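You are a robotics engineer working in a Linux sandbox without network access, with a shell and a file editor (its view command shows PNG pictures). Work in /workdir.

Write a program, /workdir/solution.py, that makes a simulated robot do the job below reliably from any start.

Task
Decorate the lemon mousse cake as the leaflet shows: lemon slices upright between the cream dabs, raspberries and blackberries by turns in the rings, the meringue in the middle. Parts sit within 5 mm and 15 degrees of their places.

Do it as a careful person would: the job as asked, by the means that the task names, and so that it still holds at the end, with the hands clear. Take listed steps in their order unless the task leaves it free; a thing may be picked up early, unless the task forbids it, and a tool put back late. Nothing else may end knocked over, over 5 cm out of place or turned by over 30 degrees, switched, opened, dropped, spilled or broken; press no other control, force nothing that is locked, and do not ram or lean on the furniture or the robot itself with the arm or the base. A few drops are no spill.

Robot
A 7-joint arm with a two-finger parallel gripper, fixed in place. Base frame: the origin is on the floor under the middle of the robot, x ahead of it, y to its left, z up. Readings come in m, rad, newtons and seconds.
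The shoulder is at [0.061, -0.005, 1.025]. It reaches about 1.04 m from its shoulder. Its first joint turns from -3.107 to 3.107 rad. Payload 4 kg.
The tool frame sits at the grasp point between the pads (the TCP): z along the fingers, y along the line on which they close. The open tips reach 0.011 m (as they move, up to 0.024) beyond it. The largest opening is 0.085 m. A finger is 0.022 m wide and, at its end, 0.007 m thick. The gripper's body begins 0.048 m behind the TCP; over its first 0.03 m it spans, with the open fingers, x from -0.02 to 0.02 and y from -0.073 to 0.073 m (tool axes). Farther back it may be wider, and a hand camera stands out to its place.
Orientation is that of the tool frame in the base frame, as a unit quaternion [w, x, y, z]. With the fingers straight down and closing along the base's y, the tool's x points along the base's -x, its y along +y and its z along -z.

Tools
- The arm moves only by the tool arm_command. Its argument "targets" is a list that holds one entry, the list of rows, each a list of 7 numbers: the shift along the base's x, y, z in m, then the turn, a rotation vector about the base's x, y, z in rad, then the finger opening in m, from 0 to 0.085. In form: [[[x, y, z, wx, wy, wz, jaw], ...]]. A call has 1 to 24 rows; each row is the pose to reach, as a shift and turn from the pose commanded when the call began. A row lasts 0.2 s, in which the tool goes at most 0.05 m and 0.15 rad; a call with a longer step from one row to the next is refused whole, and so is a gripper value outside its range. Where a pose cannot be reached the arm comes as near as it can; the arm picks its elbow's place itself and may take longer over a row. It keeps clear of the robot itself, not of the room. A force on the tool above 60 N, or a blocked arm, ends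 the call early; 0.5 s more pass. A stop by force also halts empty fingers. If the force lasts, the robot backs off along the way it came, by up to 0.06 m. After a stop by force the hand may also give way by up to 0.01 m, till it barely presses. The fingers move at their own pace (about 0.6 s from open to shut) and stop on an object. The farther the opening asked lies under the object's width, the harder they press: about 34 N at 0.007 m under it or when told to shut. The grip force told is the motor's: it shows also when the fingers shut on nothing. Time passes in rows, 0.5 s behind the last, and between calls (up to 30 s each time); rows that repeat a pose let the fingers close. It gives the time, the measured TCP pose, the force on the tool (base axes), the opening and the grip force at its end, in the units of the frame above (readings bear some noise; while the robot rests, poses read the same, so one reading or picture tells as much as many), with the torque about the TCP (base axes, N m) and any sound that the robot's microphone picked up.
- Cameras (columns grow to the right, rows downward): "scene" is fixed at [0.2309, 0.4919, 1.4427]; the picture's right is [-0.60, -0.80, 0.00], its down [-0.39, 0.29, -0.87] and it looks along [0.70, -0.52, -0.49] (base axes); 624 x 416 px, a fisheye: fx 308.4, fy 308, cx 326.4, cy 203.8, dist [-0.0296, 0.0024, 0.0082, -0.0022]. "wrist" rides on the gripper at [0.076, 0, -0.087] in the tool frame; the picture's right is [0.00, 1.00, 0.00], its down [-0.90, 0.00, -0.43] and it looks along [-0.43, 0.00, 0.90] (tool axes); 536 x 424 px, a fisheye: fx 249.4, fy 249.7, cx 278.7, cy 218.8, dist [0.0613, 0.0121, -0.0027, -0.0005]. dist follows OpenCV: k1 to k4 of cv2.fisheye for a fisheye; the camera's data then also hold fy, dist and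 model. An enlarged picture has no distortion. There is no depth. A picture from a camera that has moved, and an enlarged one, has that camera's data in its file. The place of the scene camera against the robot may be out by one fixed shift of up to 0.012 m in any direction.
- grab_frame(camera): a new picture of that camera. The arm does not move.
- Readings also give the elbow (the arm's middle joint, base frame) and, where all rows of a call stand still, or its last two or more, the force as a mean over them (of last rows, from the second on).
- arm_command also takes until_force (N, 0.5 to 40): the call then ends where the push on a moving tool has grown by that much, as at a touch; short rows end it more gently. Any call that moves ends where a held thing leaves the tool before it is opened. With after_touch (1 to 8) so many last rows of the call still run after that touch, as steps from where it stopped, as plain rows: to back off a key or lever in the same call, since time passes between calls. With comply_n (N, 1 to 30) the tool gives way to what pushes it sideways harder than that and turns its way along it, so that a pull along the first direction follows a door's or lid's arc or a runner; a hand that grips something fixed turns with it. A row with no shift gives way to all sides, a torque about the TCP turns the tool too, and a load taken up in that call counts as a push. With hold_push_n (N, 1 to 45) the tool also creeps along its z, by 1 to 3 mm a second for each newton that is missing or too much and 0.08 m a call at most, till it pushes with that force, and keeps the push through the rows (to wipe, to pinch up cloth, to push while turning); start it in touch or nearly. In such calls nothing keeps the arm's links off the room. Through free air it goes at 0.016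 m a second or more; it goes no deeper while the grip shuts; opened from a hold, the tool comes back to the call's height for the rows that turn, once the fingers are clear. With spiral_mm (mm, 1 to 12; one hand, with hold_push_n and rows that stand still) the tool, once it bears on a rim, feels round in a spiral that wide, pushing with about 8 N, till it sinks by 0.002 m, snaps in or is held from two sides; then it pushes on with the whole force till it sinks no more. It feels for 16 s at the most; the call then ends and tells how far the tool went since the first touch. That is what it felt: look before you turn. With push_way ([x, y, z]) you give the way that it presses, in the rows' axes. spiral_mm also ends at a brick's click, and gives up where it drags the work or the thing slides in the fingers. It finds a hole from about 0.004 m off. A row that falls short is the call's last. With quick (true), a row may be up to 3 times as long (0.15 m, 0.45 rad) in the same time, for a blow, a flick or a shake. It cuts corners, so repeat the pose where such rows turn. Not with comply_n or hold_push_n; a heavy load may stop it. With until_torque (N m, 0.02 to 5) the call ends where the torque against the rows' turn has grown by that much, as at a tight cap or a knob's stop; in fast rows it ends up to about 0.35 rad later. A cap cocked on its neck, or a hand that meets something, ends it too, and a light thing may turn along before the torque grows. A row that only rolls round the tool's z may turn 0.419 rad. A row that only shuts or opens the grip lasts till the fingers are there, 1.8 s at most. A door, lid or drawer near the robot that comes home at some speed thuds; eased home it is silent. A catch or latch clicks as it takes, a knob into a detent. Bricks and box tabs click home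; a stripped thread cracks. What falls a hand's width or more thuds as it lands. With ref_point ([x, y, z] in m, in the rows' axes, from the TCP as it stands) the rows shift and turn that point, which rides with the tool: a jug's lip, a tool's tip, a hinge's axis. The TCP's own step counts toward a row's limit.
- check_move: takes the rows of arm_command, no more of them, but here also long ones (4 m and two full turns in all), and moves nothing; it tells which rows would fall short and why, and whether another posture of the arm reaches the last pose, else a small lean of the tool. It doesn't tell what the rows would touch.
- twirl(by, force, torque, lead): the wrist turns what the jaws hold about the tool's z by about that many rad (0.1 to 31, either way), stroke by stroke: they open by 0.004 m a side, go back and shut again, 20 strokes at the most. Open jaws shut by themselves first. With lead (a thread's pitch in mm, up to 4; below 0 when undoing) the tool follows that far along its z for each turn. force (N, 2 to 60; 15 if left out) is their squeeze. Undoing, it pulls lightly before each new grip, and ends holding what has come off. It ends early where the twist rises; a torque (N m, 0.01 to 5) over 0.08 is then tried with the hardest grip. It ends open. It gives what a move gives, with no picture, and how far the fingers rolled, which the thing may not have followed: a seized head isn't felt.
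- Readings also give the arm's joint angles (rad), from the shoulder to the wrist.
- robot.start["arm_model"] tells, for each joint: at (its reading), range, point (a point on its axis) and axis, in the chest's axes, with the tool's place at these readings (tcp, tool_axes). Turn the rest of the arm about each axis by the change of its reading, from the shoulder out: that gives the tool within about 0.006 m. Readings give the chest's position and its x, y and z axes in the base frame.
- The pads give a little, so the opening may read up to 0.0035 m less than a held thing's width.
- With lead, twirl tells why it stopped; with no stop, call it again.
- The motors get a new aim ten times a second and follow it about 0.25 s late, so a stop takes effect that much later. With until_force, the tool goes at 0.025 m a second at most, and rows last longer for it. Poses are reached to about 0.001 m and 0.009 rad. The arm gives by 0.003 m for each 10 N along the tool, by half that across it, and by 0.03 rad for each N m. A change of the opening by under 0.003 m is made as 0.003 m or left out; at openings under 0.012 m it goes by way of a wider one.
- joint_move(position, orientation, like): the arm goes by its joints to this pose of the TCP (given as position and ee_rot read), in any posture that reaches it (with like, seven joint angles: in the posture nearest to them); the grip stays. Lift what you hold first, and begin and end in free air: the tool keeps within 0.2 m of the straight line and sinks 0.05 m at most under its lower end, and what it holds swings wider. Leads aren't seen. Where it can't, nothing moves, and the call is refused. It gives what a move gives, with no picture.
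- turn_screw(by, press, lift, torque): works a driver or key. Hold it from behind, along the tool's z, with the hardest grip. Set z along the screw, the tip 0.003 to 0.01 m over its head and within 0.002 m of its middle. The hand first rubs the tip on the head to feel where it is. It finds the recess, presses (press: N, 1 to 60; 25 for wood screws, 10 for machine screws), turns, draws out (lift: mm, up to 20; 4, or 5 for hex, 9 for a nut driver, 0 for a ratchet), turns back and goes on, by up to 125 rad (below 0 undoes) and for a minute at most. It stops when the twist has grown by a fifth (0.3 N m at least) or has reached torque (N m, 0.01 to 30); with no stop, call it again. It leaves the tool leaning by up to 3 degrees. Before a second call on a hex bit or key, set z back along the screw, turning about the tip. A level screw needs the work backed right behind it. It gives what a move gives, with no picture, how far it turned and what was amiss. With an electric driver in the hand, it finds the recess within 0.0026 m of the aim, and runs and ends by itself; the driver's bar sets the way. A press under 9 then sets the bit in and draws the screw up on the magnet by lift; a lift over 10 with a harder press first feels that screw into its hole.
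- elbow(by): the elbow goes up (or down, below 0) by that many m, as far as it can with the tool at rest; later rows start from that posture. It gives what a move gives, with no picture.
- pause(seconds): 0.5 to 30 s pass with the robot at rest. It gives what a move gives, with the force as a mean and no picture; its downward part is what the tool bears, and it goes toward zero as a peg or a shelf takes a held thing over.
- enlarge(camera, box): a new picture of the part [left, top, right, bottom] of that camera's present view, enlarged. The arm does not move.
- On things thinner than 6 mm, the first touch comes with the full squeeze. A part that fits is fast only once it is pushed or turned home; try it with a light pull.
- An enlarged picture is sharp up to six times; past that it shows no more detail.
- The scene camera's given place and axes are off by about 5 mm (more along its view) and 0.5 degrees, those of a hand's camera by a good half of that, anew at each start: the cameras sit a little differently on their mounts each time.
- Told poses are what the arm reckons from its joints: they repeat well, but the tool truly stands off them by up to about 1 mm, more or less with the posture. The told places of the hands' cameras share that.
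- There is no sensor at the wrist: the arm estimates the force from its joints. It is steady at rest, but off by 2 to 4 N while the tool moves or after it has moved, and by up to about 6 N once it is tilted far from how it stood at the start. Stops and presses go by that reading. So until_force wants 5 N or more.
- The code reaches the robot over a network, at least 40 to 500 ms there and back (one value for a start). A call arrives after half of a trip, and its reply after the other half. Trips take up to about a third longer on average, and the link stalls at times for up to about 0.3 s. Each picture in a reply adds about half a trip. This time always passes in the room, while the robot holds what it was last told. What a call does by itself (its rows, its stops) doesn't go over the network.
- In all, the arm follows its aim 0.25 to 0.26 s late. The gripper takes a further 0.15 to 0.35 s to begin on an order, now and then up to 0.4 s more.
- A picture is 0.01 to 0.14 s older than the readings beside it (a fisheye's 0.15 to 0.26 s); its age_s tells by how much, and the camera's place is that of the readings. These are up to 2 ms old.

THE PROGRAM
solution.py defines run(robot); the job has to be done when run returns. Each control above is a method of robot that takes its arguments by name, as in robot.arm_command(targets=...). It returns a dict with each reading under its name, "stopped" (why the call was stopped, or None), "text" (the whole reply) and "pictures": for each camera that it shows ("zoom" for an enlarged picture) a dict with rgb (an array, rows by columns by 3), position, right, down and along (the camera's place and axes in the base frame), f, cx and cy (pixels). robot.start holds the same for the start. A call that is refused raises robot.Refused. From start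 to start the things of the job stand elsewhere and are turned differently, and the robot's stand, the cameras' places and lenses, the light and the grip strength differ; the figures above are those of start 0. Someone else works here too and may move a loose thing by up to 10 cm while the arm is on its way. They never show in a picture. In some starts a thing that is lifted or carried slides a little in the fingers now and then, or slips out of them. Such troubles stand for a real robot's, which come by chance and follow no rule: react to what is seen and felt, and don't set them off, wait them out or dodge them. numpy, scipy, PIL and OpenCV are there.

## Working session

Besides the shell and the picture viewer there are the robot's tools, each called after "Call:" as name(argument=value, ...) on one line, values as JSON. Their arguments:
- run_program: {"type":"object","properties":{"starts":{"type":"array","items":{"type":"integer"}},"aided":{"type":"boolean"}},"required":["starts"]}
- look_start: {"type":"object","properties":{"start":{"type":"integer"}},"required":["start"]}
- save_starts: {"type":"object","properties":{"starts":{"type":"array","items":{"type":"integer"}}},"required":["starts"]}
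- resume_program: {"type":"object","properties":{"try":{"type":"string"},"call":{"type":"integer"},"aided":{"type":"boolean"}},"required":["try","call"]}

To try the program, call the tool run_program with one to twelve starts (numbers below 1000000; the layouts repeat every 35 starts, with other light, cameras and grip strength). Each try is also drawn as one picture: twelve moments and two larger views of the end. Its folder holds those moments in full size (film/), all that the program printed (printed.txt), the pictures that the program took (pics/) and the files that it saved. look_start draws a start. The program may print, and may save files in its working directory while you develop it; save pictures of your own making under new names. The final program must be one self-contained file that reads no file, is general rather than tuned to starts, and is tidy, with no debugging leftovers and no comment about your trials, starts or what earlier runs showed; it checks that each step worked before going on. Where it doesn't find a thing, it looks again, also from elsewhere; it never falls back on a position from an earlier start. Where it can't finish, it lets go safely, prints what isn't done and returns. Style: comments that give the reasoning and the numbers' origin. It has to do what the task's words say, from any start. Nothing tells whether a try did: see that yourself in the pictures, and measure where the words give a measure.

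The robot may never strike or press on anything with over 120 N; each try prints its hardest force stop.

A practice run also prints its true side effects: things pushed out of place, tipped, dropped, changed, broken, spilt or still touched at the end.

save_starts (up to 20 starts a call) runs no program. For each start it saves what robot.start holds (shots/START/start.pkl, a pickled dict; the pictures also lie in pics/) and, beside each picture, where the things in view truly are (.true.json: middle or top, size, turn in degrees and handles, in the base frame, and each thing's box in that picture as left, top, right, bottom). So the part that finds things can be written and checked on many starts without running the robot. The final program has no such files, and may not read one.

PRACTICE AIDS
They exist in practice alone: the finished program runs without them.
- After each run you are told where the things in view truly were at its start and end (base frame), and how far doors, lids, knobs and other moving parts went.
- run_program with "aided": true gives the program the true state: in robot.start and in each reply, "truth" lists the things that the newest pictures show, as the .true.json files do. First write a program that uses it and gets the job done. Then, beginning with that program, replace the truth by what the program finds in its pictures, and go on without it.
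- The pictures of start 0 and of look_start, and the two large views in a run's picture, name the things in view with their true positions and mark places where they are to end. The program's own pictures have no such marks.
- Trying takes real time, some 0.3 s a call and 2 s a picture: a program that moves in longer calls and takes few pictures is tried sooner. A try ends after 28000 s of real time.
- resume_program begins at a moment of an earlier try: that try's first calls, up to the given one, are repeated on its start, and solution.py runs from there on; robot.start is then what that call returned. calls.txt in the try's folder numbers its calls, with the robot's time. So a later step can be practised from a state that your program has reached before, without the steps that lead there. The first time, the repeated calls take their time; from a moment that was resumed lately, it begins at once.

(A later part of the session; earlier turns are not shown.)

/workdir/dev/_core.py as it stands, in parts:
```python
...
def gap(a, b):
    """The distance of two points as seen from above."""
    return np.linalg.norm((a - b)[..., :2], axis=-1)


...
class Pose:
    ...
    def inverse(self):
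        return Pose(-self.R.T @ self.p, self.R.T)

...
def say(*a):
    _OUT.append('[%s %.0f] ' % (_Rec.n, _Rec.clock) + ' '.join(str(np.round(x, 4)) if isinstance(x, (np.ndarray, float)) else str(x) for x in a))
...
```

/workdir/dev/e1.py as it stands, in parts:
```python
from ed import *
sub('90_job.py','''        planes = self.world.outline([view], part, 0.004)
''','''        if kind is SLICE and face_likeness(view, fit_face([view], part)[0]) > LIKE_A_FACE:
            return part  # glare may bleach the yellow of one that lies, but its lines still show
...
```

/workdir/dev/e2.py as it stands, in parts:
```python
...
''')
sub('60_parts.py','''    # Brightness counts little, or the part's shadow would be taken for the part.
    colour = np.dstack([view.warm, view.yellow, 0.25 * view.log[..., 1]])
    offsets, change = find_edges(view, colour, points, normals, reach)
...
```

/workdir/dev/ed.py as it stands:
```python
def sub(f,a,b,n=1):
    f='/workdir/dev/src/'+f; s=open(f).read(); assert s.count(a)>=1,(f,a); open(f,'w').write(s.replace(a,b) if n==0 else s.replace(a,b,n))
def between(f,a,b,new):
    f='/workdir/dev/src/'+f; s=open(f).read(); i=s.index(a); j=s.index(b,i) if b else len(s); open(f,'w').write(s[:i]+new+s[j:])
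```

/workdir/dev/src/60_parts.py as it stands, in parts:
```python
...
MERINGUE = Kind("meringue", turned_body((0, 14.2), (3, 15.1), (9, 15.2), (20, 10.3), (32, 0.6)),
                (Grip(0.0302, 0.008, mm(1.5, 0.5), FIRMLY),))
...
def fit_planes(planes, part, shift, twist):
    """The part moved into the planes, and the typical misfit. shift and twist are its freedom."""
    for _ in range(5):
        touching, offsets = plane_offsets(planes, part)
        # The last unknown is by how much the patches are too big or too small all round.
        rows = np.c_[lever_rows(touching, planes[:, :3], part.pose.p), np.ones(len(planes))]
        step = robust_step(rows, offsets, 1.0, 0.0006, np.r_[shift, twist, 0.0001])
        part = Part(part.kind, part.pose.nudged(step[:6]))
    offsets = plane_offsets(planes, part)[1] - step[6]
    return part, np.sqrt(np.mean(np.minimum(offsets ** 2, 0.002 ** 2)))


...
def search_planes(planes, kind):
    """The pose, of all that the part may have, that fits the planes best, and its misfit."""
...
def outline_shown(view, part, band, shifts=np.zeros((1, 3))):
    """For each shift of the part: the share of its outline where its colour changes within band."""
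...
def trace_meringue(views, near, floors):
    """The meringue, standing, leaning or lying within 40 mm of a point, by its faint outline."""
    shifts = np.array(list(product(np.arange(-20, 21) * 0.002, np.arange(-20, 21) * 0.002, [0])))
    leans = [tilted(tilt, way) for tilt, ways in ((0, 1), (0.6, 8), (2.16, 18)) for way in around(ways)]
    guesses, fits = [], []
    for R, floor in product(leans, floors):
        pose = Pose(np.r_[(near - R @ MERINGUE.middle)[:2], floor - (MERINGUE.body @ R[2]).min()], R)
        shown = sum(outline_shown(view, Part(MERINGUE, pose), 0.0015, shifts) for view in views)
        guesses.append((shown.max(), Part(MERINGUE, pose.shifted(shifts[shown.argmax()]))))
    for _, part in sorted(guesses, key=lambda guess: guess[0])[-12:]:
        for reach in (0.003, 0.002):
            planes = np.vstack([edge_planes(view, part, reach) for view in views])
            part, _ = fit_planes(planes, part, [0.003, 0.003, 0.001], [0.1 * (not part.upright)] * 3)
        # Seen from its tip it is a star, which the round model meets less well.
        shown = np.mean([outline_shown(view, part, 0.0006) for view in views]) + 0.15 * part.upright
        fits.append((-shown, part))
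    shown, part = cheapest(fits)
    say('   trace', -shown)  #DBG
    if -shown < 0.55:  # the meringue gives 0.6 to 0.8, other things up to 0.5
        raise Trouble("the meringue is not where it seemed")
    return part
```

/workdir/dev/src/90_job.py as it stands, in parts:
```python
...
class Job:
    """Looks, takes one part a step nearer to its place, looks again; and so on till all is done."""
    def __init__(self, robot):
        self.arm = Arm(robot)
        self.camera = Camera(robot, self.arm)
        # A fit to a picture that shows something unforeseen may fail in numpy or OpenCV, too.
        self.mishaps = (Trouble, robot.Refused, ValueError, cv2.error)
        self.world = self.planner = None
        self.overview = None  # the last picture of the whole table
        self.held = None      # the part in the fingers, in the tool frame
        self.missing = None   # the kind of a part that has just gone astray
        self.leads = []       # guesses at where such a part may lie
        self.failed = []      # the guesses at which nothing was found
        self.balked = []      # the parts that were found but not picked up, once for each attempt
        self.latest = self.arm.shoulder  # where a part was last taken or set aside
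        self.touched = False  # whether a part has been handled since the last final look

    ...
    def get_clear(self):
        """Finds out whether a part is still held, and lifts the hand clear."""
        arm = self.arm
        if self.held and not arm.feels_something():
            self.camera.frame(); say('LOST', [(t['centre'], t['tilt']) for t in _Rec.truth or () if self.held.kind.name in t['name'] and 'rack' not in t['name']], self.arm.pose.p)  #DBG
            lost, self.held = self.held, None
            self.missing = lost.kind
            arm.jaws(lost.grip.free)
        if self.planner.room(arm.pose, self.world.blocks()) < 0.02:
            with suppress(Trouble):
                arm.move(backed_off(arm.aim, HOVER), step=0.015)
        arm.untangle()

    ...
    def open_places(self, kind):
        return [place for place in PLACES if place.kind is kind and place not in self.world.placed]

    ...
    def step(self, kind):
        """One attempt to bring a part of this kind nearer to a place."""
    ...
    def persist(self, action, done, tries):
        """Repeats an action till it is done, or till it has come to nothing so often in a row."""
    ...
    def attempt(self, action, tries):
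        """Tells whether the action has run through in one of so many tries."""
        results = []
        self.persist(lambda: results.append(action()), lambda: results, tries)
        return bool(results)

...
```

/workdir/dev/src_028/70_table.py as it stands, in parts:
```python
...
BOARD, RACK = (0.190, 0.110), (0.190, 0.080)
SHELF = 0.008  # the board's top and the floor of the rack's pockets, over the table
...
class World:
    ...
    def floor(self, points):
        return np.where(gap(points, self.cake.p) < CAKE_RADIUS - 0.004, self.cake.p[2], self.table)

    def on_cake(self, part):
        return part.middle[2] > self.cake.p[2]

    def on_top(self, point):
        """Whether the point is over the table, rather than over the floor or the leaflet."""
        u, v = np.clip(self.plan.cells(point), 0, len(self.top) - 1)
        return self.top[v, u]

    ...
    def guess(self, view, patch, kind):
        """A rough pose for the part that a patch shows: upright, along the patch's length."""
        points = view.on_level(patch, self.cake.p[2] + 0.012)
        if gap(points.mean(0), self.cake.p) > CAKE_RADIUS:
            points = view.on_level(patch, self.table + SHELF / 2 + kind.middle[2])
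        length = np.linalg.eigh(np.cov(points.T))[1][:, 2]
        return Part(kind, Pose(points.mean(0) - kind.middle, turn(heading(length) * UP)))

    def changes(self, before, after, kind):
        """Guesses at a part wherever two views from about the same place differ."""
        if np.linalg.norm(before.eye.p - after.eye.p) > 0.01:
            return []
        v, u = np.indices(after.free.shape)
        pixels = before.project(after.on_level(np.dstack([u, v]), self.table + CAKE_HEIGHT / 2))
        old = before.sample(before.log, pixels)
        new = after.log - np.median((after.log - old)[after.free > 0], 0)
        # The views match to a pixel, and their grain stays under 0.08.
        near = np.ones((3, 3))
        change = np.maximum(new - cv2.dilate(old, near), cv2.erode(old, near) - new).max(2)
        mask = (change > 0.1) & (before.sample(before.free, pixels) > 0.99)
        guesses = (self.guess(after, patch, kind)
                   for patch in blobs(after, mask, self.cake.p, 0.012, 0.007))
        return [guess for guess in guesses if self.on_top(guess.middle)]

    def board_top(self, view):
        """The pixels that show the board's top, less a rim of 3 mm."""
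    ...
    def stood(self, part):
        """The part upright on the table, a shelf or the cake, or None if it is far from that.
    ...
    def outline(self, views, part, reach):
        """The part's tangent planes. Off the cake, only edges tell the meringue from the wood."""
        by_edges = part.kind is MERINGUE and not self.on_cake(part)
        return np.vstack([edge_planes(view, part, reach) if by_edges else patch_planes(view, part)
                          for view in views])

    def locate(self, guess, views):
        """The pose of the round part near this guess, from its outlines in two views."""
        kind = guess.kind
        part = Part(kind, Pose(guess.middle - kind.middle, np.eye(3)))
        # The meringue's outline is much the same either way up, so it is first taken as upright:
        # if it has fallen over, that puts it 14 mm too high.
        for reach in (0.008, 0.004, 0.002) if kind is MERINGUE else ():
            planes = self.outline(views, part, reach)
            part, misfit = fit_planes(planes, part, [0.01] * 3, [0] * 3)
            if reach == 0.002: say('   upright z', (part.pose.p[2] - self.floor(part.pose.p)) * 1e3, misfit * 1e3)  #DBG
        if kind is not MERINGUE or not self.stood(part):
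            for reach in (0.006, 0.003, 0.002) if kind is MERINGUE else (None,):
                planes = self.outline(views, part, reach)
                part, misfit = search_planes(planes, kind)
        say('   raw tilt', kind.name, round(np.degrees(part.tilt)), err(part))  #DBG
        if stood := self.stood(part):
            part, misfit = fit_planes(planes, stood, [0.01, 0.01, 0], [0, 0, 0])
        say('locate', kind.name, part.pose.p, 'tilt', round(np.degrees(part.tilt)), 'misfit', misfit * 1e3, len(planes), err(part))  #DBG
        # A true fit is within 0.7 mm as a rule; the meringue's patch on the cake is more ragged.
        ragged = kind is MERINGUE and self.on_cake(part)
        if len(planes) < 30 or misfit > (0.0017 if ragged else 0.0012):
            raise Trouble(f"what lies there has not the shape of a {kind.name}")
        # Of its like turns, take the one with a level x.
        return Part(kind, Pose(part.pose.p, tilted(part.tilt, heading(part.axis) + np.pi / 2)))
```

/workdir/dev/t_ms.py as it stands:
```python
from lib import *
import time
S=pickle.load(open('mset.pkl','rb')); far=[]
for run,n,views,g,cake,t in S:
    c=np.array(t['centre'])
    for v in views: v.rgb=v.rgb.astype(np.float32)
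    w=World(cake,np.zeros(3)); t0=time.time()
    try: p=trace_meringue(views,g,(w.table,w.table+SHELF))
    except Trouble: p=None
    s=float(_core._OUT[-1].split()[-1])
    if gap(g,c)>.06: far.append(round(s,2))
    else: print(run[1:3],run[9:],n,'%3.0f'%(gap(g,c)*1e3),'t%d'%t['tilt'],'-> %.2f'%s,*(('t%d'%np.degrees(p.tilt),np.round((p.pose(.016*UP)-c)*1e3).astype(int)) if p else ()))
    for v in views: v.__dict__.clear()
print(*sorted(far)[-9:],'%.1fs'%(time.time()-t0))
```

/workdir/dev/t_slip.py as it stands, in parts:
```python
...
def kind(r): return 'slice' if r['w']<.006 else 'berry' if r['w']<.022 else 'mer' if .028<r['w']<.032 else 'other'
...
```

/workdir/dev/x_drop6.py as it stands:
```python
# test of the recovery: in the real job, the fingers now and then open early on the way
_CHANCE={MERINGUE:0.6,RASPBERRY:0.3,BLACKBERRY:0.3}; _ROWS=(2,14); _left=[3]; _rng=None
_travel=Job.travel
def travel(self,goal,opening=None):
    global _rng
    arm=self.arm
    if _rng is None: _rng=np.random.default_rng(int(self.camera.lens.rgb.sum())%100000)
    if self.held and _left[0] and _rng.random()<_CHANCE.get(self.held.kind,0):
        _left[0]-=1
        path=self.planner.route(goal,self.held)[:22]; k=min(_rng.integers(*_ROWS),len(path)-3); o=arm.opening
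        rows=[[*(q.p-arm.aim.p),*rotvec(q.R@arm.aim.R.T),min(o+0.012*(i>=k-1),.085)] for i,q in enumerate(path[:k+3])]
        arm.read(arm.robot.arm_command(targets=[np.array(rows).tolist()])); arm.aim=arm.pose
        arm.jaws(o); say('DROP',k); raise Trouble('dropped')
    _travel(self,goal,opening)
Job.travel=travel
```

```bash
cd /workdir/dev && sed -i 's/^import time/import time,_core/' t_ms.py; ./py t_ms.py 2>&1 | sort -k4,4n | awk '{printf "%s | ", $0} NR%3==0{print ""}' | sed 's/  */ /g'
```

```text
 ret = ret.dtype.type(ret / rcount) | return _methods._mean(a, axis=axis, dtype=dtype, | 
numpy/_core/_methods.py:144: RuntimeWarning: invalid value encountered in scalar divide | 
numpy/_core/fromnumeric.py:3860: RuntimeWarning: Mean of empty slice. | 0.42 0.43 0.43 0.45 0.47 0.47 0.47 0.49 0.51 1.4s | 25 21 16 1 t0 -> 0.72 t0 [ 1 -1 3] | 
25 24 17 1 t0 -> 0.74 t0 [0 0 2] | 29 43 17 1 t0 -> 0.74 t0 [ 0 -1 1] | 29 45 17 1 t0 -> 0.73 t0 [0 0 3] | 
25 22 17 2 t0 -> 0.78 t0 [ 0 -1 2] | 28 37 16 2 t0 -> 0.73 t0 [-1 -1 3] | 28 39 17 2 t0 -> 0.71 t0 [-1 0 3] | 
28 40 17 2 t0 -> 0.75 t0 [0 1 3] | 28 55 17 2 t0 -> 0.72 t0 [-1 0 3] | 29 43 44 2 t0 -> 0.73 t0 [-1 0 2] | 
29 46 16 2 t0 -> 0.80 t0 [-1 -1 1] | 29 46 43 2 t0 -> 0.78 t0 [-1 -1 1] | 29 47 17 2 t0 -> 0.76 t0 [0 0 2] | 
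19 8 20 3 t0 -> 0.82 t0 [-1 0 1] | 25 26 17 3 t0 -> 0.79 t0 [0 1 0] | 25 27 17 3 t0 -> 0.77 t0 [0 1 2] | 
28 38 17 3 t0 -> 0.81 t0 [-1 1 1] | 28 42 17 3 t0 -> 0.74 t0 [-1 0 1] | 29 44 20 3 t0 -> 0.82 t0 [1 1 2] | 
19 25 16 4 t0 -> 0.82 t0 [-1 1 2] | 29 48 16 4 t0 -> 0.77 t0 [-1 1 1] | 19 7 17 5 t0 -> 0.78 t0 [-2 0 1] | 
29 45 59 5 t124 -> 0.76 t0 [-3 5 8] | 29 44 59 8 t0 -> 0.84 t0 [0 2 2] | 29 43 1367 10 t124 -> 0.73 t125 [ 0 0 -1] | 
25 20 16 12 t0 -> 0.75 t0 [-1 -1 2] | 29 45 50 14 t124 -> 0.75 t128 [ 0 -1 -1] | 29 43 88 19 t124 -> 0.56 t125 [-1 0 1] | 
25 20 52 20 t0 -> 0.78 t0 [ 0 -1 0] | 29 43 1549 28 t124 -> 0.69 t0 [ 6 2 11] | 29 45 835 30 t36 -> 0.81 t0 [-5 2 4] | 
29 43 82 38 t124 -> 0.65 t0 [ 3 -2 6] | 29 45 87 40 t37 -> 0.77 t0 [-4 1 3] | 29 45 851 52 t0 -> 0.75 t0 [-1 -1 1] | 
```

```bash
cd /workdir/dev && cat > e3.py <<'E'
from ed import *
sub('60_parts.py','''        # Seen from its tip it is a star, which the round model meets less well.
        shown = np.mean([outline_shown(view, part, 0.0006) for view in views]) + 0.15 * part.upright
        fits.append((-shown, part))
''','''        fits.append((-np.mean([outline_shown(view, part, 0.0006) for view in views]), part))
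''')
sub('70_table.py','''    def on_top(self, point):''','''    def on_board(self, part):
        return bool(self.board) and all(2 * np.abs(self.board.inverse()(part.middle)[:2]) < BOARD)

    def on_top(self, point):''')
between('70_table.py','''        # The meringue's outline is much the same either way up''','''        say('   raw tilt\'''','''        # The meringue's outline is much the same either way up, so it is first taken as upright:
        # if it has fallen over, that puts it 14 mm too high.
        for reach in (0.008, 0.004, 0.002) if kind is MERINGUE else ():
            planes = self.outline(views, part, reach)
            part, misfit = fit_planes(planes, part, [0.01] * 3, [0] * 3)
            if reach == 0.002: say('   upright z', (part.pose.p[2] - self.floor(part.pose.p)) * 1e3, misfit * 1e3)  #DBG
        if kind is MERINGUE and not self.on_cake(guess):
            if not (self.on_board(guess) and self.on_board(part) and self.stood(part)):
                part = trace_meringue(views, guess.middle, (self.table, self.table + SHELF))
                planes = self.outline(views, part, 0.002)
                _, misfit = fit_planes(planes, part, [0] * 3, [0] * 3)
        elif kind is not MERINGUE or not self.stood(part):
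            planes = self.outline(views, part, None)
            part, misfit = search_planes(planes, kind)
''')
sub('90_job.py','''        elif kind is MERINGUE and world.on_cake(guess):  # from above, glare may mimic it
''','''        elif kind is MERINGUE and not world.on_board(guess):  # it shows poorly on wood and in glare
''')
sub('60_parts.py','''    """The part moved into the planes, and the typical misfit. shift and twist are its freedom."""
''','''    """The part moved into the planes, and the typical misfit. shift and twist are its freedom."""
    if not len(planes):
        return part, np.inf
''')
E
./py e3.py; cat x_drop6.py > x_drop7.py; sed -i 's/^_CHANCE=.*/_CHANCE={MERINGUE:1.0}; _ROWS=(1,11); _left=[3]; _rng=None/' x_drop7.py; cat >> x_drop7.py <<'E'
def _run(self):
    self.attempt(self.get_bearings, 4)
    self.persist(lambda: self.step(MERINGUE), lambda: not self.open_places(MERINGUE), 6)
    self.attempt(self.empty_hand, 3); self.attempt(self.survey, 3); say('final', [p.kind.name for p in self.world.placed])
Job.run=_run
E
./build.sh x_drop7.py
```

```text
(no output)
```

Call:
run_program(starts=[43,45,49,50], aided=true)

```text
start 43: the program ran to its end; ended at 207 s after 117 calls; force stops 0; side effects: none; picture: runs/030_start43/film.png
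truly, at the start (base frame, m): lemon mousse cake middle [0.581, 0.4, 0.784], turned -35.0 degrees; lemon slice middle [0.455, 0.543, 0.76], turned -144.0 degrees; lemon slice middle [0.436, 0.568, 0.76], turned -144.0 degrees; lemon slice middle [0.418, 0.593, 0.76], turned -144.0 degrees; lemon slice middle [0.4, 0.618, 0.76], turned -144.0 degrees; lemon slice middle [0.381, 0.643, 0.76], turned -144.0 degrees; lemon slice middle [0.363, 0.668, 0.76], turned -144.0 degrees; raspberry middle [0.702, 0.137, 0.751], turned 149.0 degrees; blackberry middle [0.635, 0.199, 0.753], turned -9.0 degrees; raspberry middle [0.733, 0.286, 0.759], turned -173.0 degrees; blackberry middle [0.781, 0.059, 0.753], turned 72.0 degrees; raspberry middle [0.863, 0.192, 0.751], turned 137.0 degrees; blackberry middle [0.672, 0.281, 0.75], turned 30.0 degrees; toasted meringue middle [0.804, 0.175, 0.764], turned 135.0 degrees; fruit slice rack middle [0.409, 0.606, 0.748], turned -54.0 degrees
truly, at the end (base frame, m): lemon mousse cake middle [0.581, 0.4, 0.784], turned -35.0 degrees; lemon slice middle [0.455, 0.543, 0.76], turned -144.0 degrees; lemon slice middle [0.436, 0.568, 0.76], turned -144.0 degrees; lemon slice middle [0.418, 0.593, 0.76], turned -144.0 degrees; lemon slice middle [0.4, 0.618, 0.76], turned -144.0 degrees; lemon slice middle [0.381, 0.643, 0.76], turned -144.0 degrees; lemon slice middle [0.363, 0.668, 0.76], turned -144.0 degrees; raspberry middle [0.702, 0.137, 0.751], turned 149.0 degrees; blackberry middle [0.635, 0.199, 0.753], turned -9.0 degrees; raspberry middle [0.733, 0.286, 0.759], turned -173.0 degrees; blackberry middle [0.781, 0.059, 0.753], turned 72.0 degrees; raspberry middle [0.863, 0.192, 0.751], turned 137.0 degrees; blackberry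 middle [0.582, 0.204, 0.75], turned -146.0 degrees; toasted meringue middle [0.705, 0.35, 0.751], turned 95.0 degrees

start 45: the program ran to its end; ended at 132 s after 70 calls; force stops 0; side effects: none; picture: runs/030_start45/film.png
truly, at the start (base frame, m): lemon mousse cake middle [0.413, 0.457, 0.784], turned -43.0 degrees; lemon slice middle [0.251, 0.552, 0.76], turned -135.0 degrees; lemon slice middle [0.229, 0.574, 0.76], turned -135.0 degrees; lemon slice middle [0.208, 0.596, 0.76], turned -135.0 degrees; lemon slice middle [0.186, 0.618, 0.76], turned -135.0 degrees; lemon slice middle [0.164, 0.64, 0.76], turned -135.0 degrees; lemon slice middle [0.142, 0.661, 0.76], turned -135.0 degrees; blackberry middle [0.612, 0.302, 0.753], turned 49.0 degrees; blackberry middle [0.502, 0.224, 0.76], turned -141.0 degrees; raspberry middle [0.553, 0.283, 0.758], turned -179.0 degrees; toasted meringue middle [0.625, 0.205, 0.764], turned 140.0 degrees; fruit slice rack middle [0.197, 0.607, 0.748], turned -45.0 degrees
truly, at the end (base frame, m): lemon mousse cake middle [0.413, 0.457, 0.784], turned -43.0 degrees; lemon slice middle [0.251, 0.552, 0.76], turned -135.0 degrees; lemon slice middle [0.229, 0.574, 0.76], turned -135.0 degrees; lemon slice middle [0.208, 0.596, 0.76], turned -135.0 degrees; lemon slice middle [0.186, 0.618, 0.76], turned -135.0 degrees; lemon slice middle [0.164, 0.64, 0.76], turned -135.0 degrees; lemon slice middle [0.142, 0.661, 0.76], turned -135.0 degrees; raspberry middle [0.659, 0.128, 0.75], turned 45.0 degrees; blackberry middle [0.612, 0.302, 0.753], turned 49.0 degrees; raspberry middle [0.643, 0.268, 0.751], turned -23.0 degrees; blackberry middle [0.502, 0.224, 0.761], turned -141.0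 degrees; raspberry middle [0.553, 0.283, 0.759], turned -179.0 degrees; blackberry middle [0.709, 0.201, 0.753], turned 85.0 degrees; toasted meringue middle [0.523, 0.327, 0.756], turned 150.0 degrees

start 49: the program ran to its end; ended at 366 s after 196 calls; force stops 0; side effects: none; picture: runs/030_start49/film.png
truly, at the start (base frame, m): lemon mousse cake middle [0.494, 0.382, 0.784], turned -62.0 degrees; lemon slice middle [0.387, 0.543, 0.76], turned -131.0 degrees; lemon slice middle [0.364, 0.563, 0.76], turned -131.0 degrees; lemon slice middle [0.34, 0.584, 0.76], turned -131.0 degrees; lemon slice middle [0.317, 0.604, 0.76], turned -131.0 degrees; lemon slice middle [0.294, 0.625, 0.76], turned -131.0 degrees; lemon slice middle [0.27, 0.645, 0.76], turned -131.0 degrees; raspberry middle [0.663, 0.239, 0.759], turned -159.0 degrees; blackberry middle [0.772, 0.093, 0.75], turned -133.0 degrees; raspberry middle [0.669, 0.099, 0.751], turned -141.0 degrees; blackberry middle [0.598, 0.177, 0.753], turned -161.0 degrees; raspberry middle [0.805, 0.133, 0.75], turned 47.0 degrees; blackberry middle [0.675, 0.337, 0.75], turned 122.0 degrees; toasted meringue middle [0.751, 0.177, 0.764], turned 137.0 degrees; china berry board middle [0.702, 0.19, 0.744], turned -43.0 degrees
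truly, at the end (base frame, m): lemon mousse cake middle [0.408, 0.357, 0.784], turned -62.0 degrees; lemon slice middle [0.387, 0.543, 0.76], turned -131.0 degrees; lemon slice middle [0.364, 0.563, 0.76], turned -131.0 degrees; lemon slice middle [0.34, 0.584, 0.76], turned -131.0 degrees; lemon slice middle [0.317, 0.604, 0.76], turned -131.0 degrees; lemon slice middle [0.294, 0.625, 0.76], turned -131.0 degrees; lemon slice middle [0.27, 0.645, 0.76], turned -131.0 degrees; raspberry middle [0.663, 0.239, 0.759], turned -159.0 degrees; blackberry middle [0.772, 0.093, 0.75], turned -133.0 degrees; raspberry middle [0.669, 0.099, 0.751], turned -141.0 degrees; blackberry middle [0.598, 0.177, 0.753], turned -161.0 degrees; raspberry middle [0.805, 0.133, 0.75], turned 47.0 degrees; blackberry middle [0.675, 0.337, 0.75], turned 122.0 degrees; toasted meringue middle [0.408, 0.357, 0.834], turned 77.0 degrees

start 50: the program ran to its end; ended at 167 s after 115 calls; force stops 0; side effects: none; picture: runs/030_start50/film.png
truly, at the start (base frame, m): lemon mousse cake middle [0.572, 0.296, 0.784], turned -55.0 degrees; lemon slice middle [0.428, 0.446, 0.76], turned -135.0 degrees; lemon slice middle [0.406, 0.468, 0.76], turned -135.0 degrees; lemon slice middle [0.384, 0.49, 0.76], turned -135.0 degrees; lemon slice middle [0.362, 0.512, 0.76], turned -135.0 degrees; lemon slice middle [0.34, 0.534, 0.76], turned -135.0 degrees; lemon slice middle [0.319, 0.555, 0.76], turned -135.0 degrees; raspberry middle [0.751, 0.19, 0.758], turned 124.0 degrees; blackberry middle [0.725, 0.04, 0.753], turned -126.0 degrees; raspberry middle [0.655, 0.114, 0.751], turned -45.0 degrees; blackberry middle [0.755, 0.01, 0.753], turned 98.0 degrees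; raspberry middle [0.788, 0.18, 0.758], turned 150.0 degrees; blackberry middle [0.794, 0.126, 0.76], turned 174.0 degrees; toasted meringue middle [0.827, 0.096, 0.764], turned 131.0 degrees; fruit slice rack middle [0.373, 0.501, 0.748], turned -45.0 degrees
truly, at the end (base frame, m): lemon mousse cake middle [0.572, 0.296, 0.784], turned -55.0 degrees; lemon slice middle [0.428, 0.446, 0.76], turned -135.0 degrees; lemon slice middle [0.406, 0.468, 0.76], turned -135.0 degrees; lemon slice middle [0.384, 0.49, 0.76], turned -135.0 degrees; lemon slice middle [0.362, 0.512, 0.76], turned -135.0 degrees; lemon slice middle [0.34, 0.534, 0.76], turned -135.0 degrees; lemon slice middle [0.319, 0.555, 0.76], turned -135.0 degrees; raspberry middle [0.751, 0.19, 0.759], turned 124.0 degrees; blackberry middle [0.725, 0.04, 0.753], turned -126.0 degrees; raspberry middle [0.655, 0.114, 0.751], turned -45.0 degrees; blackberry middle [0.755, 0.01, 0.753], turned 98.0 degrees; raspberry middle [0.788, 0.18, 0.759], turned 150.0 degrees; blackberry middle [0.794, 0.126, 0.761], turned 174.0 degrees; toasted meringue middle [0.736, 0.212, 0.757], turned 11.0 degrees
```

```bash
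cd /workdir && for s in 43 45 50 49; do echo == $s; grep -h "DROP\|LOST\|choose\|trace\|locate meringue\|TROUBLE\|grasp\|leads\|aside" runs/030_start$s/out.txt | sed 's/array//g; s/  */ /g' | cut -c1-135 | tail -n +4 | head -44; done
```

```text
== 43
[28 56] DROP 1
[28 56] TROUBLE dropped at [0.7796 0.1933 0.8881] hover meringue
[37 67] LOST [([0.803, 0.175, 0.764], 0)] [0.7795 0.1934 0.888 ]
[40 73] leads [(([0.595, 0.417, 0.83 ]), 'err [-208.5 242.1 67.5] t0')]
[40 73] choose 0.3005 [0.802 0.1756 0.7583]
[44 80] locate meringue [0.8035 0.1748 0.7479] tilt 0 misfit 0.6391 99 err [ 0.5 -0.2 -0.1] t0
[44 80] grasp True grip 0 cost 0.2812 anew 0.0517 held [-1.6633 -0. 30.0516] lean 12.0
[60 109] DROP 5
[60 109] TROUBLE dropped at [0.6988 0.2756 0.8888] hover meringue
[69 120] LOST [([0.749, 0.228, 0.764], 0)] [0.6988 0.2755 0.8889]
[72 125] leads [(([0.595, 0.417, 0.83 ]), 'err [-154.5 189.1 67.5] t0'), (([0.744, 0.23 , 0.758]), 'err [-5.3 1.9 -4.1] t0'), (([0.797,
[72 125] choose 0.3155 [0.7477 0.2287 0.7583]
[76 131] locate meringue [0.7487 0.2281 0.7479] tilt 0 misfit 0.6265 100 err [-0.3 0.1 -0.1] t0
[76 131] grasp True grip 0 cost 0.2166 anew 0.0926 held [-0.8362 0. 30.1826] lean 6.0
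[87 152] DROP 9
[87 152] TROUBLE dropped at [0.6483 0.3295 0.8889] hover meringue
[96 163] LOST [([0.705, 0.35, 0.751], 124)] [0.6483 0.3295 0.8889]
[99 168] leads [(([0.595, 0.417, 0.83 ]), 'err [-110.5 67.1 80.5] t124'), (([0.744, 0.23 , 0.758]), 'err [ 38.7 -120.1 8.9] t124'), (([
[99 168] choose 1.501 [0.7438 0.23 0.7583]
[103 175] locate meringue [0.7438 0.23 0.7479] tilt 0 misfit inf 0 err [ 38.8 -120. 12.9] t124
[103 175] TROUBLE the meringue is not where it seemed at [0.5658 0.2187 0.9015] B meringue
[105 180] choose 1.5141 [0.7969 0.1769 0.7583]
[109 187] trace 0.31639183
[109 187] TROUBLE the meringue is not where it seemed at [0.6373 0.0939 0.9006] B meringue
[111 193] choose 1.5192 [0.6677 0.2796 0.7583]
[115 200] trace 0.25965908
[115 200] TROUBLE the meringue is not where it seemed at [0.6343 0.3692 0.8847] side meringue
== 45
[28 52] DROP 9
[28 52] TROUBLE dropped at [0.466 0.3941 0.8893] hover meringue
[37 62] LOST [([0.523, 0.327, 0.756], 0)] [0.466 0.3941 0.8893]
[40 66] leads [(([0.21 , 0.589, 0.759]), 'err [-312.6 262.3 4.3] t0'), (([0.224, 0.562, 0.759]), 'err [-299.1 235.2 4.3] t0'), (([0.513
[40 66] choose 1.5012 [0.6208 0.2075 0.7587]
[44 73] locate meringue [0.6208 0.2075 0.7403] tilt 0 misfit inf 0 err [ 97.8 -119.5 0.3] t0
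[44 73] TROUBLE the meringue is not where it seemed at [0.4969 0.2588 0.9009] B meringue
[46 77] choose 1.5222 [0.5499 0.2859 0.7587]
[50 84] trace 0.6570036
[50 84] locate meringue [0.5264 0.3272 0.7551] tilt 147 misfit 0.8782 89 err [ -4.9 -2.2 -14.4] t0
[50 84] TROUBLE the meringue cannot be got at at [0.5322 0.1549 0.9007] B meringue
[52 90] choose 1.5222 [0.5499 0.2859 0.7587]
[56 96] locate meringue [0.5496 0.2896 0.7403] tilt 0 misfit 1.2613 57 err [ 26.6 -37.4 0.3] t0
[56 96] TROUBLE the meringue is not where it seemed at [0.4951 0.1241 0.9019] B meringue
[58 100] choose 1.6076 [0.2239 0.5622 0.7587]
[62 108] trace 0.31229562
[62 108] TROUBLE the meringue is not where it seemed at [0.1983 0.5105 0.8991] side meringue
[64 116] choose 1.6132 [0.2104 0.5893 0.7587]
[68 126] trace 0.3899961
[68 126] TROUBLE the meringue is not where it seemed at [0.2293 0.5475 0.8991] side meringue
== 50
[19 34] TROUBLE the meringue has been moved at [0.8217 0.0959 0.8179] hover meringue
[22 39] choose 0.4481 [0.8004 0.0799 0.759 ]
[26 45] locate meringue [0.8022 0.0784 0.7486] tilt 0 misfit 0.6183 99 err [0.2 0.4 0.6] t0
[26 45] grasp True grip 0 cost 0.3205 anew 0.054 held [-1.6633 0. 30.0516] lean 12.0
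[37 62] DROP 4
[37 62] TROUBLE dropped at [0.7147 0.1584 0.8888] hover meringue
[46 71] LOST [([0.762, 0.118, 0.764], 0)] [0.7147 0.1584 0.8889]
[49 75] leads [(([0.773, 0.104, 0.759]), 'err [ 11.3 -13.6 -3.4] t0'), (([0.549, 0.236, 0.831]), 'err [-212.9 117.5 68.2] t0')]
[49 75] choose 0.3117 [0.7604 0.1192 0.759 ]
[53 81] locate meringue [0.762 0.1183 0.7486] tilt 0 misfit 0.6717 97 err [-0. 0.3 0.6] t0
[53 81] grasp True grip 0 cost 0.2336 anew 0.0877 held [-0.8362 0. 30.1826] lean 6.0
[64 97] DROP 2
[64 97] TROUBLE dropped at [0.7176 0.1574 0.8892] hover meringue
[73 106] LOST [([0.763, 0.117, 0.764], 0)] [0.7176 0.1574 0.8892]
[76 110] leads [(([0.773, 0.104, 0.759]), 'err [ 10.3 -12.6 -3.4] t0'), (([0.549, 0.236, 0.831]), 'err [-213.9 118.5 68.2] t0'), (([0.5
[76 110] choose 0.3001 [0.7616 0.1182 0.759 ]
[80 116] locate meringue [0.7632 0.1175 0.7486] tilt 0 misfit 0.7009 99 err [0.2 0.5 0.6] t0
[80 116] grasp True grip 0 cost 0.2808 anew 0.1111 held [-0.8362 0. 30.1826] lean 6.0
[91 134] DROP 8
[91 134] TROUBLE dropped at [0.5928 0.2746 0.89 ] hover meringue
[100 143] LOST [([0.736, 0.212, 0.757], 85)] [0.5928 0.2746 0.8899]
[103 146] leads [(([0.773, 0.104, 0.759]), 'err [ 37.3 -107.6 3.6] t85'), (([0.549, 0.236, 0.831]), 'err [-186.9 23.5 75.2] t85'), (([0
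[103 146] choose 1.5011 [0.7581 0.12 0.759 ]
[107 153] trace 0.25391918
[107 153] TROUBLE the meringue is not where it seemed at [0.5799 0.1203 0.9083] B meringue
[109 159] choose 1.5033 [0.7733 0.1044 0.759 ]
[113 164] locate meringue [0.7704 0.1198 0.7406] tilt 0 misfit 1.0473 12 err [ 34.4 -92.2 -0.4] t85
[113 164] TROUBLE the meringue is not where it seemed at [0.715 0.1322 0.923 ] B meringue
== 49
[28 54] DROP 4
[28 54] TROUBLE dropped at [0.6562 0.2493 0.8892] hover meringue
[37 65] LOST [([0.733, 0.186, 0.764], 0)] [0.6562 0.2493 0.8893]
[40 70] leads [(([0.646, 0.278, 0.759]), 'err [-86.7 92.3 -3.5] t0'), (([0.734, 0.184, 0.759]), 'err [ 1.5 -1.7 -3.5] t0'), (([0.518, 0
[40 70] choose 0.3044 [0.731 0.186 0.7589]
[44 76] locate meringue [0.7327 0.1855 0.7485] tilt 0 misfit 0.6593 99 err [-0.3 -0.5 0.5] t0
[44 76] grasp True grip 0 cost 0.067 anew 0.0511 held [ 0. 0. 30.2264] lean 0.0
[55 97] DROP 9
[55 97] TROUBLE dropped at [0.5373 0.3452 0.8895] hover meringue
[64 108] LOST [([0.611, 0.289, 0.751], 124)] [0.5373 0.3452 0.8896]
[67 112] leads [(([0.646, 0.278, 0.759]), 'err [ 35.3 -10.7 9.5] t124'), (([0.734, 0.184, 0.759]), 'err [ 123.5 -104.7 9.5] t124'), (([
[67 112] choose 1.5004 [0.7345 0.1843 0.7589]
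[71 120] locate meringue [0.7345 0.1843 0.7405] tilt 0 misfit inf 0 err [ 123.5 -104.7 5.5] t124
[71 120] TROUBLE the meringue is not where it seemed at [0.656 0.0696 0.9013] B meringue
[73 125] choose 1.5254 [0.6463 0.2783 0.7589]
[77 138] trace 0.7689793
[77 138] locate meringue [0.6016 0.2966 0.7597] tilt 123 misfit 0.6285 100 err [ 1. -0.9 -0.1] t124
[77 138] grasp False grip 0 cost 2.7957 anew 0.1575 held [ 4.3084 -0. 26.4803] lean 58.8799
[86 159] aside [0.5877 0.2845 0.7476] tilt 22.9183
[88 164] DROP 7
[88 164] TROUBLE dropped at [0.6057 0.2706 0.8885] hover meringue
[97 174] LOST [([0.608, 0.266, 0.751], 124)] [0.6057 0.2706 0.8885]
[100 180] leads [(([0.646, 0.278, 0.759]), 'err [38.3 12.3 9.5] t124'), (([0.734, 0.184, 0.759]), 'err [126.5 -81.7 9.5] t124'), (([0.5
[100 180] choose 1.5037 [0.5999 0.2759 0.7589]
[104 189] trace 0.6892824
[104 189] locate meringue [0.6028 0.2777 0.7602] tilt 123 misfit 0.7618 90 err [ 0.6 -0.5 0.5] t124
[104 189] grasp False grip 0 cost 3.0586 anew 0.1039 held [-7.8252 0. 24.8897] lean 44.746
[113 209] aside [ 0.6719 -0.0094 0.7476] tilt 22.9183
[131 244] choose 0.0 [ 0.6719 -0.015 0.7593]
[135 253] trace 0.62895334
[135 253] locate meringue [ 0.6705 -0.0103 0.742 ] tilt 28 misfit 0.7135 86 err [4.5 2.2 0.1] t0
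[135 253] grasp False grip 0 cost 2.454 anew 0.0521 held [-1.6633 0. 30.0516] lean 16.0247
[144 272] aside [ 0.7139 -0.0096 0.742 ] tilt 0.0
[161 302] choose 0.0 [ 0.7139 -0.0096 0.7549]
[165 311] trace 0.6392063
[165 311] locate meringue [ 0.7144 -0.0101 0.7405] tilt 0 misfit 0.6673 94 err [-0.6 -1.1 0.5] t0
[165 311] grasp True grip 0 cost 0.0525 anew 0.0521 held [ 0. 0. 30.2264] lean 0.0
[194 361] locate meringue [0.408 0.3555 0.8185] tilt 0 misfit 1.1758 64 err [ 0. -1.5 0.5] t0
```

```bash
cd /workdir/dev && cat > e4.py <<'E'
from ed import *
sub('90_job.py','''        elif kind is MERINGUE and not world.on_board(guess):  # it shows poorly on wood and in glare
''','''        elif kind is MERINGUE and guess not in world.loose:  # off the board it shows poorly from above
''')
sub('70_table.py','''if not (self.on_board(guess) and self.on_board(part) and self.stood(part)):''','''if not (self.on_board(part) and self.stood(part) and misfit < 0.0012):''')
sub('60_parts.py','''        fits.append((-np.mean([outline_shown(view, part, 0.0006) for view in views]), part))
''','''        # Held upright, the fit has less freedom to follow the piped ridges; that costs it 0.04.
        shown = np.mean([outline_shown(view, part, 0.0006) for view in views]) + 0.04 * part.upright
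        fits.append((-shown, part))
''')
sub('90_job.py','''            self.missing = lost.kind
''','''            self.missing, self.latest = lost.kind, arm.pose.p
''')
sub('90_job.py','''# where a part was last taken or set aside''','''# where a part was last taken, set aside or lost''')
sub('70_table.py','''        return [guess for guess in guesses if self.on_top(guess.middle)]
''','''        return [guess for guess in guesses if self.on_top(guess.middle)
                and all(gap(guess.middle, part.middle) > 0.012 for part in self.loose)]
''')
sub('70_table.py','''        """Guesses at a part wherever two views from about the same place differ."""''','''        """Guesses at a part where two views from the same place differ, and no known part lies."""''')
E
./py e4.py; sed -i 's/_ROWS=(1,11); _left=\[3\]/_ROWS=(6,13); _left=[1]/; s/not self.open_places(MERINGUE), 6)/not self.open_places(MERINGUE), 10)/' x_drop7.py; ./build.sh x_drop7.py
```

```text
(no output)
```

Call:
run_program(starts=[43,44,45,50,51,52], aided=true)

```text
start 43: the program ran to its end; ended at 136 s after 78 calls; force stops 0; side effects: none; picture: runs/031_start43/film.png
truly, at the start (base frame, m): lemon mousse cake middle [0.581, 0.4, 0.784], turned -35.0 degrees; lemon slice middle [0.455, 0.543, 0.76], turned -144.0 degrees; lemon slice middle [0.436, 0.568, 0.76], turned -144.0 degrees; lemon slice middle [0.418, 0.593, 0.76], turned -144.0 degrees; lemon slice middle [0.4, 0.618, 0.76], turned -144.0 degrees; lemon slice middle [0.381, 0.643, 0.76], turned -144.0 degrees; lemon slice middle [0.363, 0.668, 0.76], turned -144.0 degrees; raspberry middle [0.702, 0.137, 0.751], turned 149.0 degrees; blackberry middle [0.635, 0.199, 0.753], turned -9.0 degrees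; raspberry middle [0.733, 0.286, 0.759], turned -173.0 degrees; blackberry middle [0.781, 0.059, 0.753], turned 72.0 degrees; raspberry middle [0.863, 0.192, 0.751], turned 137.0 degrees; blackberry middle [0.672, 0.281, 0.75], turned 30.0 degrees; toasted meringue middle [0.804, 0.175, 0.764], turned 135.0 degrees; fruit slice rack middle [0.409, 0.606, 0.748], turned -54.0 degrees
truly, at the end (base frame, m): lemon mousse cake middle [0.581, 0.4, 0.784], turned -35.0 degrees; lemon slice middle [0.455, 0.543, 0.76], turned -144.0 degrees; lemon slice middle [0.436, 0.568, 0.76], turned -144.0 degrees; lemon slice middle [0.418, 0.593, 0.76], turned -144.0 degrees; lemon slice middle [0.4, 0.618, 0.76], turned -144.0 degrees; lemon slice middle [0.381, 0.643, 0.76], turned -144.0 degrees; lemon slice middle [0.363, 0.668, 0.76], turned -144.0 degrees; raspberry middle [0.702, 0.137, 0.751], turned 149.0 degrees; blackberry middle [0.635, 0.199, 0.753], turned -9.0 degrees; raspberry middle [0.733, 0.286, 0.759], turned -173.0 degrees; blackberry middle [0.781, 0.059, 0.753], turned 72.0 degrees; raspberry middle [0.863, 0.192, 0.751], turned 137.0 degrees; blackberry middle [0.672, 0.281, 0.75], turned 30.0 degrees; toasted meringue middle [0.582, 0.401, 0.834], turned -160.0 degrees

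start 44: the program ran to its end; ended at 189 s after 109 calls; force stops 0; side effects: none; picture: runs/031_start44/film.png
truly, at the start (base frame, m): lemon mousse cake middle [0.513, 0.43, 0.784], turned -143.0 degrees; lemon slice middle [0.357, 0.517, 0.76], turned -135.0 degrees; lemon slice middle [0.336, 0.538, 0.76], turned -135.0 degrees; lemon slice middle [0.314, 0.56, 0.76], turned -135.0 degrees; lemon slice middle [0.292, 0.582, 0.76], turned -135.0 degrees; lemon slice middle [0.27, 0.604, 0.76], turned -135.0 degrees; lemon slice middle [0.248, 0.626, 0.76], turned -135.0 degrees; raspberry middle [0.6, 0.234, 0.759], turned -113.0 degrees; blackberry middle [0.679, 0.307, 0.753], turned 146.0 degrees; raspberry middle [0.681, 0.156, 0.759], turned -20.0 degrees; blackberry middle [0.643, 0.119, 0.753], turned 2.0 degrees; raspberry middle [0.638, 0.215, 0.759], turned -73.0 degrees; blackberry middle [0.68, 0.076, 0.75], turned 132.0 degrees; toasted meringue middle [0.733, 0.175, 0.764], turned 135.0 degrees
truly, at the end (base frame, m): lemon mousse cake middle [0.513, 0.43, 0.784], turned -143.0 degrees; lemon slice middle [0.357, 0.517, 0.76], turned -135.0 degrees; lemon slice middle [0.336, 0.538, 0.76], turned -135.0 degrees; lemon slice middle [0.314, 0.56, 0.76], turned -135.0 degrees; lemon slice middle [0.292, 0.582, 0.76], turned -135.0 degrees; lemon slice middle [0.27, 0.604, 0.76], turned -135.0 degrees; lemon slice middle [0.248, 0.626, 0.76], turned -135.0 degrees; raspberry middle [0.6, 0.234, 0.759], turned -113.0 degrees; blackberry middle [0.682, 0.308, 0.753], turned 145.0 degrees; raspberry middle [0.681, 0.156, 0.759], turned -20.0 degrees; blackberry middle [0.643, 0.119, 0.753], turned 2.0 degrees;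 raspberry middle [0.638, 0.215, 0.759], turned -73.0 degrees; blackberry middle [0.68, 0.076, 0.75], turned 132.0 degrees; toasted meringue middle [0.513, 0.43, 0.834], turned 45.0 degrees

start 45: the program ran to its end; ended at 174 s after 110 calls; force stops 0; side effects: none; picture: runs/031_start45/film.png
truly, at the start (base frame, m): lemon mousse cake middle [0.413, 0.457, 0.784], turned -43.0 degrees; lemon slice middle [0.251, 0.552, 0.76], turned -135.0 degrees; lemon slice middle [0.229, 0.574, 0.76], turned -135.0 degrees; lemon slice middle [0.208, 0.596, 0.76], turned -135.0 degrees; lemon slice middle [0.186, 0.618, 0.76], turned -135.0 degrees; lemon slice middle [0.164, 0.64, 0.76], turned -135.0 degrees; lemon slice middle [0.142, 0.661, 0.76], turned -135.0 degrees; blackberry middle [0.612, 0.302, 0.753], turned 49.0 degrees; blackberry middle [0.502, 0.224, 0.76], turned -141.0 degrees; raspberry middle [0.553, 0.283, 0.758], turned -179.0 degrees; toasted meringue middle [0.625, 0.205, 0.764], turned 140.0 degrees; fruit slice rack middle [0.197, 0.607, 0.748], turned -45.0 degrees
truly, at the end (base frame, m): lemon mousse cake middle [0.413, 0.457, 0.784], turned -43.0 degrees; lemon slice middle [0.251, 0.552, 0.76], turned -135.0 degrees; lemon slice middle [0.229, 0.574, 0.76], turned -135.0 degrees; lemon slice middle [0.208, 0.596, 0.76], turned -135.0 degrees; lemon slice middle [0.186, 0.618, 0.76], turned -135.0 degrees; lemon slice middle [0.164, 0.64, 0.76], turned -135.0 degrees; lemon slice middle [0.142, 0.661, 0.76], turned -135.0 degrees; raspberry middle [0.659, 0.128, 0.75], turned 45.0 degrees; blackberry middle [0.612, 0.302, 0.753], turned 49.0 degrees; raspberry middle [0.643, 0.268, 0.751], turned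 -23.0 degrees; blackberry middle [0.502, 0.224, 0.761], turned -141.0 degrees; raspberry middle [0.553, 0.283, 0.759], turned -179.0 degrees; blackberry middle [0.709, 0.201, 0.753], turned 85.0 degrees; toasted meringue middle [0.412, 0.456, 0.834], turned -122.0 degrees

start 50: the program ran to its end; ended at 212 s after 134 calls; force stops 0; side effects: none; picture: runs/031_start50/film.png
truly, at the start (base frame, m): lemon mousse cake middle [0.572, 0.296, 0.784], turned -55.0 degrees; lemon slice middle [0.428, 0.446, 0.76], turned -135.0 degrees; lemon slice middle [0.406, 0.468, 0.76], turned -135.0 degrees; lemon slice middle [0.384, 0.49, 0.76], turned -135.0 degrees; lemon slice middle [0.362, 0.512, 0.76], turned -135.0 degrees; lemon slice middle [0.34, 0.534, 0.76], turned -135.0 degrees; lemon slice middle [0.319, 0.555, 0.76], turned -135.0 degrees; raspberry middle [0.751, 0.19, 0.758], turned 124.0 degrees; blackberry middle [0.725, 0.04, 0.753], turned -126.0 degrees; raspberry middle [0.655, 0.114, 0.751], turned -45.0 degrees; blackberry middle [0.755, 0.01, 0.753], turned 98.0 degrees; raspberry middle [0.788, 0.18, 0.758], turned 150.0 degrees; blackberry middle [0.794, 0.126, 0.76], turned 174.0 degrees; toasted meringue middle [0.827, 0.096, 0.764], turned 131.0 degrees; fruit slice rack middle [0.373, 0.501, 0.748], turned -45.0 degrees
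truly, at the end (base frame, m): lemon mousse cake middle [0.572, 0.296, 0.784], turned -55.0 degrees; lemon slice middle [0.428, 0.446, 0.76], turned -135.0 degrees; lemon slice middle [0.406, 0.468, 0.76], turned -135.0 degrees; lemon slice middle [0.384, 0.49, 0.76], turned -135.0 degrees; lemon slice middle [0.362, 0.512, 0.76], turned -135.0 degrees; lemon slice middle [0.34, 0.534, 0.76], turned -135.0 degrees; lemon slice middle [0.319, 0.555, 0.76], turned -135.0 degrees; raspberry middle [0.751, 0.19, 0.759], turned 124.0 degrees; blackberry middle [0.725, 0.04, 0.753], turned -126.0 degrees; raspberry middle [0.655, 0.114, 0.751], turned -45.0 degrees; blackberry middle [0.755, 0.01, 0.753], turned 98.0 degrees; raspberry middle [0.788, 0.18, 0.759], turned 150.0 degrees; blackberry middle [0.794, 0.126, 0.761], turned 174.0 degrees; toasted meringue middle [0.572, 0.297, 0.834], turned 127.0 degrees

start 51: the program ran to its end; ended at 120 s after 80 calls; force stops 0; side effects: none; picture: runs/031_start51/film.png
truly, at the start (base frame, m): lemon mousse cake middle [0.528, 0.454, 0.784], turned -50.0 degrees; lemon slice middle [0.393, 0.552, 0.76], turned -135.0 degrees; lemon slice middle [0.371, 0.574, 0.76], turned -135.0 degrees; lemon slice middle [0.349, 0.596, 0.76], turned -135.0 degrees; lemon slice middle [0.327, 0.618, 0.76], turned -135.0 degrees; lemon slice middle [0.305, 0.64, 0.76], turned -135.0 degrees; lemon slice middle [0.283, 0.661, 0.76], turned -135.0 degrees; raspberry middle [0.718, 0.123, 0.751], turned 15.0 degrees; blackberry middle [0.668, 0.169, 0.753], turned -43.0 degrees; raspberry middle [0.788, 0.252, 0.758], turned 175.0 degrees; blackberry middle [0.601, 0.254, 0.753], turned 6.0 degrees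; raspberry middle [0.85, 0.201, 0.758], turned -135.0 degrees; blackberry middle [0.636, 0.2, 0.753], turned 162.0 degrees; toasted meringue middle [0.802, 0.214, 0.764], turned 128.0 degrees; fruit slice rack middle [0.338, 0.607, 0.748], turned -45.0 degrees
truly, at the end (base frame, m): lemon mousse cake middle [0.528, 0.454, 0.784], turned -50.0 degrees; lemon slice middle [0.393, 0.552, 0.76], turned -135.0 degrees; lemon slice middle [0.371, 0.574, 0.76], turned -135.0 degrees; lemon slice middle [0.349, 0.596, 0.76], turned -135.0 degrees; lemon slice middle [0.327, 0.618, 0.76], turned -135.0 degrees; lemon slice middle [0.305, 0.64, 0.76], turned -135.0 degrees; lemon slice middle [0.283, 0.661, 0.76], turned -135.0 degrees; raspberry middle [0.718, 0.123, 0.751], turned 15.0 degrees; blackberry middle [0.668, 0.169, 0.753], turned -43.0 degrees; raspberry middle [0.788, 0.252, 0.759], turned 175.0 degrees; blackberry middle [0.601, 0.254, 0.753], turned 6.0 degrees; raspberry middle [0.85, 0.201, 0.758], turned -135.0 degrees; blackberry middle [0.636, 0.2, 0.753], turned 162.0 degrees; toasted meringue middle [0.528, 0.453, 0.834], turned -173.0 degrees

start 52: the program ran to its end; ended at 380 s after 224 calls; force stops 0; side effects: none; picture: runs/031_start52/film.png
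truly, at the start (base frame, m): lemon mousse cake middle [0.476, 0.443, 0.784], turned 148.0 degrees; lemon slice middle [0.334, 0.558, 0.76], turned -142.0 degrees; lemon slice middle [0.315, 0.582, 0.76], turned -142.0 degrees; lemon slice middle [0.296, 0.607, 0.76], turned -142.0 degrees; lemon slice middle [0.277, 0.631, 0.76], turned -142.0 degrees; lemon slice middle [0.258, 0.655, 0.76], turned -142.0 degrees; lemon slice middle [0.239, 0.68, 0.76], turned -142.0 degrees; raspberry middle [0.697, 0.353, 0.75], turned 134.0 degrees; blackberry middle [0.576, 0.313, 0.75], turned -135.0 degrees; raspberry middle [0.793, 0.199, 0.75], turned 44.0 degrees; blackberry middle [0.677, 0.154, 0.753], turned 126.0 degrees; raspberry middle [0.799, 0.258, 0.751], turned -49.0 degrees; blackberry middle [0.663, 0.246, 0.761], turned 124.0 degrees; toasted meringue middle [0.733, 0.245, 0.764], turned 135.0 degrees; fruit slice rack middle [0.286, 0.619, 0.748], turned -52.0 degrees
truly, at the end (base frame, m): lemon mousse cake middle [0.476, 0.443, 0.784], turned 148.0 degrees; lemon slice middle [0.334, 0.558, 0.76], turned -142.0 degrees; lemon slice middle [0.315, 0.582, 0.76], turned -142.0 degrees; lemon slice middle [0.296, 0.607, 0.76], turned -142.0 degrees; lemon slice middle [0.277, 0.631, 0.76], turned -142.0 degrees; lemon slice middle [0.258, 0.655, 0.76], turned -142.0 degrees; lemon slice middle [0.239, 0.68, 0.76], turned -142.0 degrees; raspberry middle [0.697, 0.353, 0.75], turned 134.0 degrees; blackberry middle [0.576, 0.313, 0.75], turned -135.0 degrees; raspberry middle [0.793, 0.199, 0.75], turned 44.0 degrees; blackberry middle [0.677, 0.154, 0.753], turned 126.0 degrees; raspberry middle [0.799, 0.258, 0.751], turned -49.0 degrees; blackberry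 middle [0.663, 0.246, 0.761], turned 124.0 degrees; toasted meringue middle [0.477, 0.444, 0.834], turned -166.0 degrees
```

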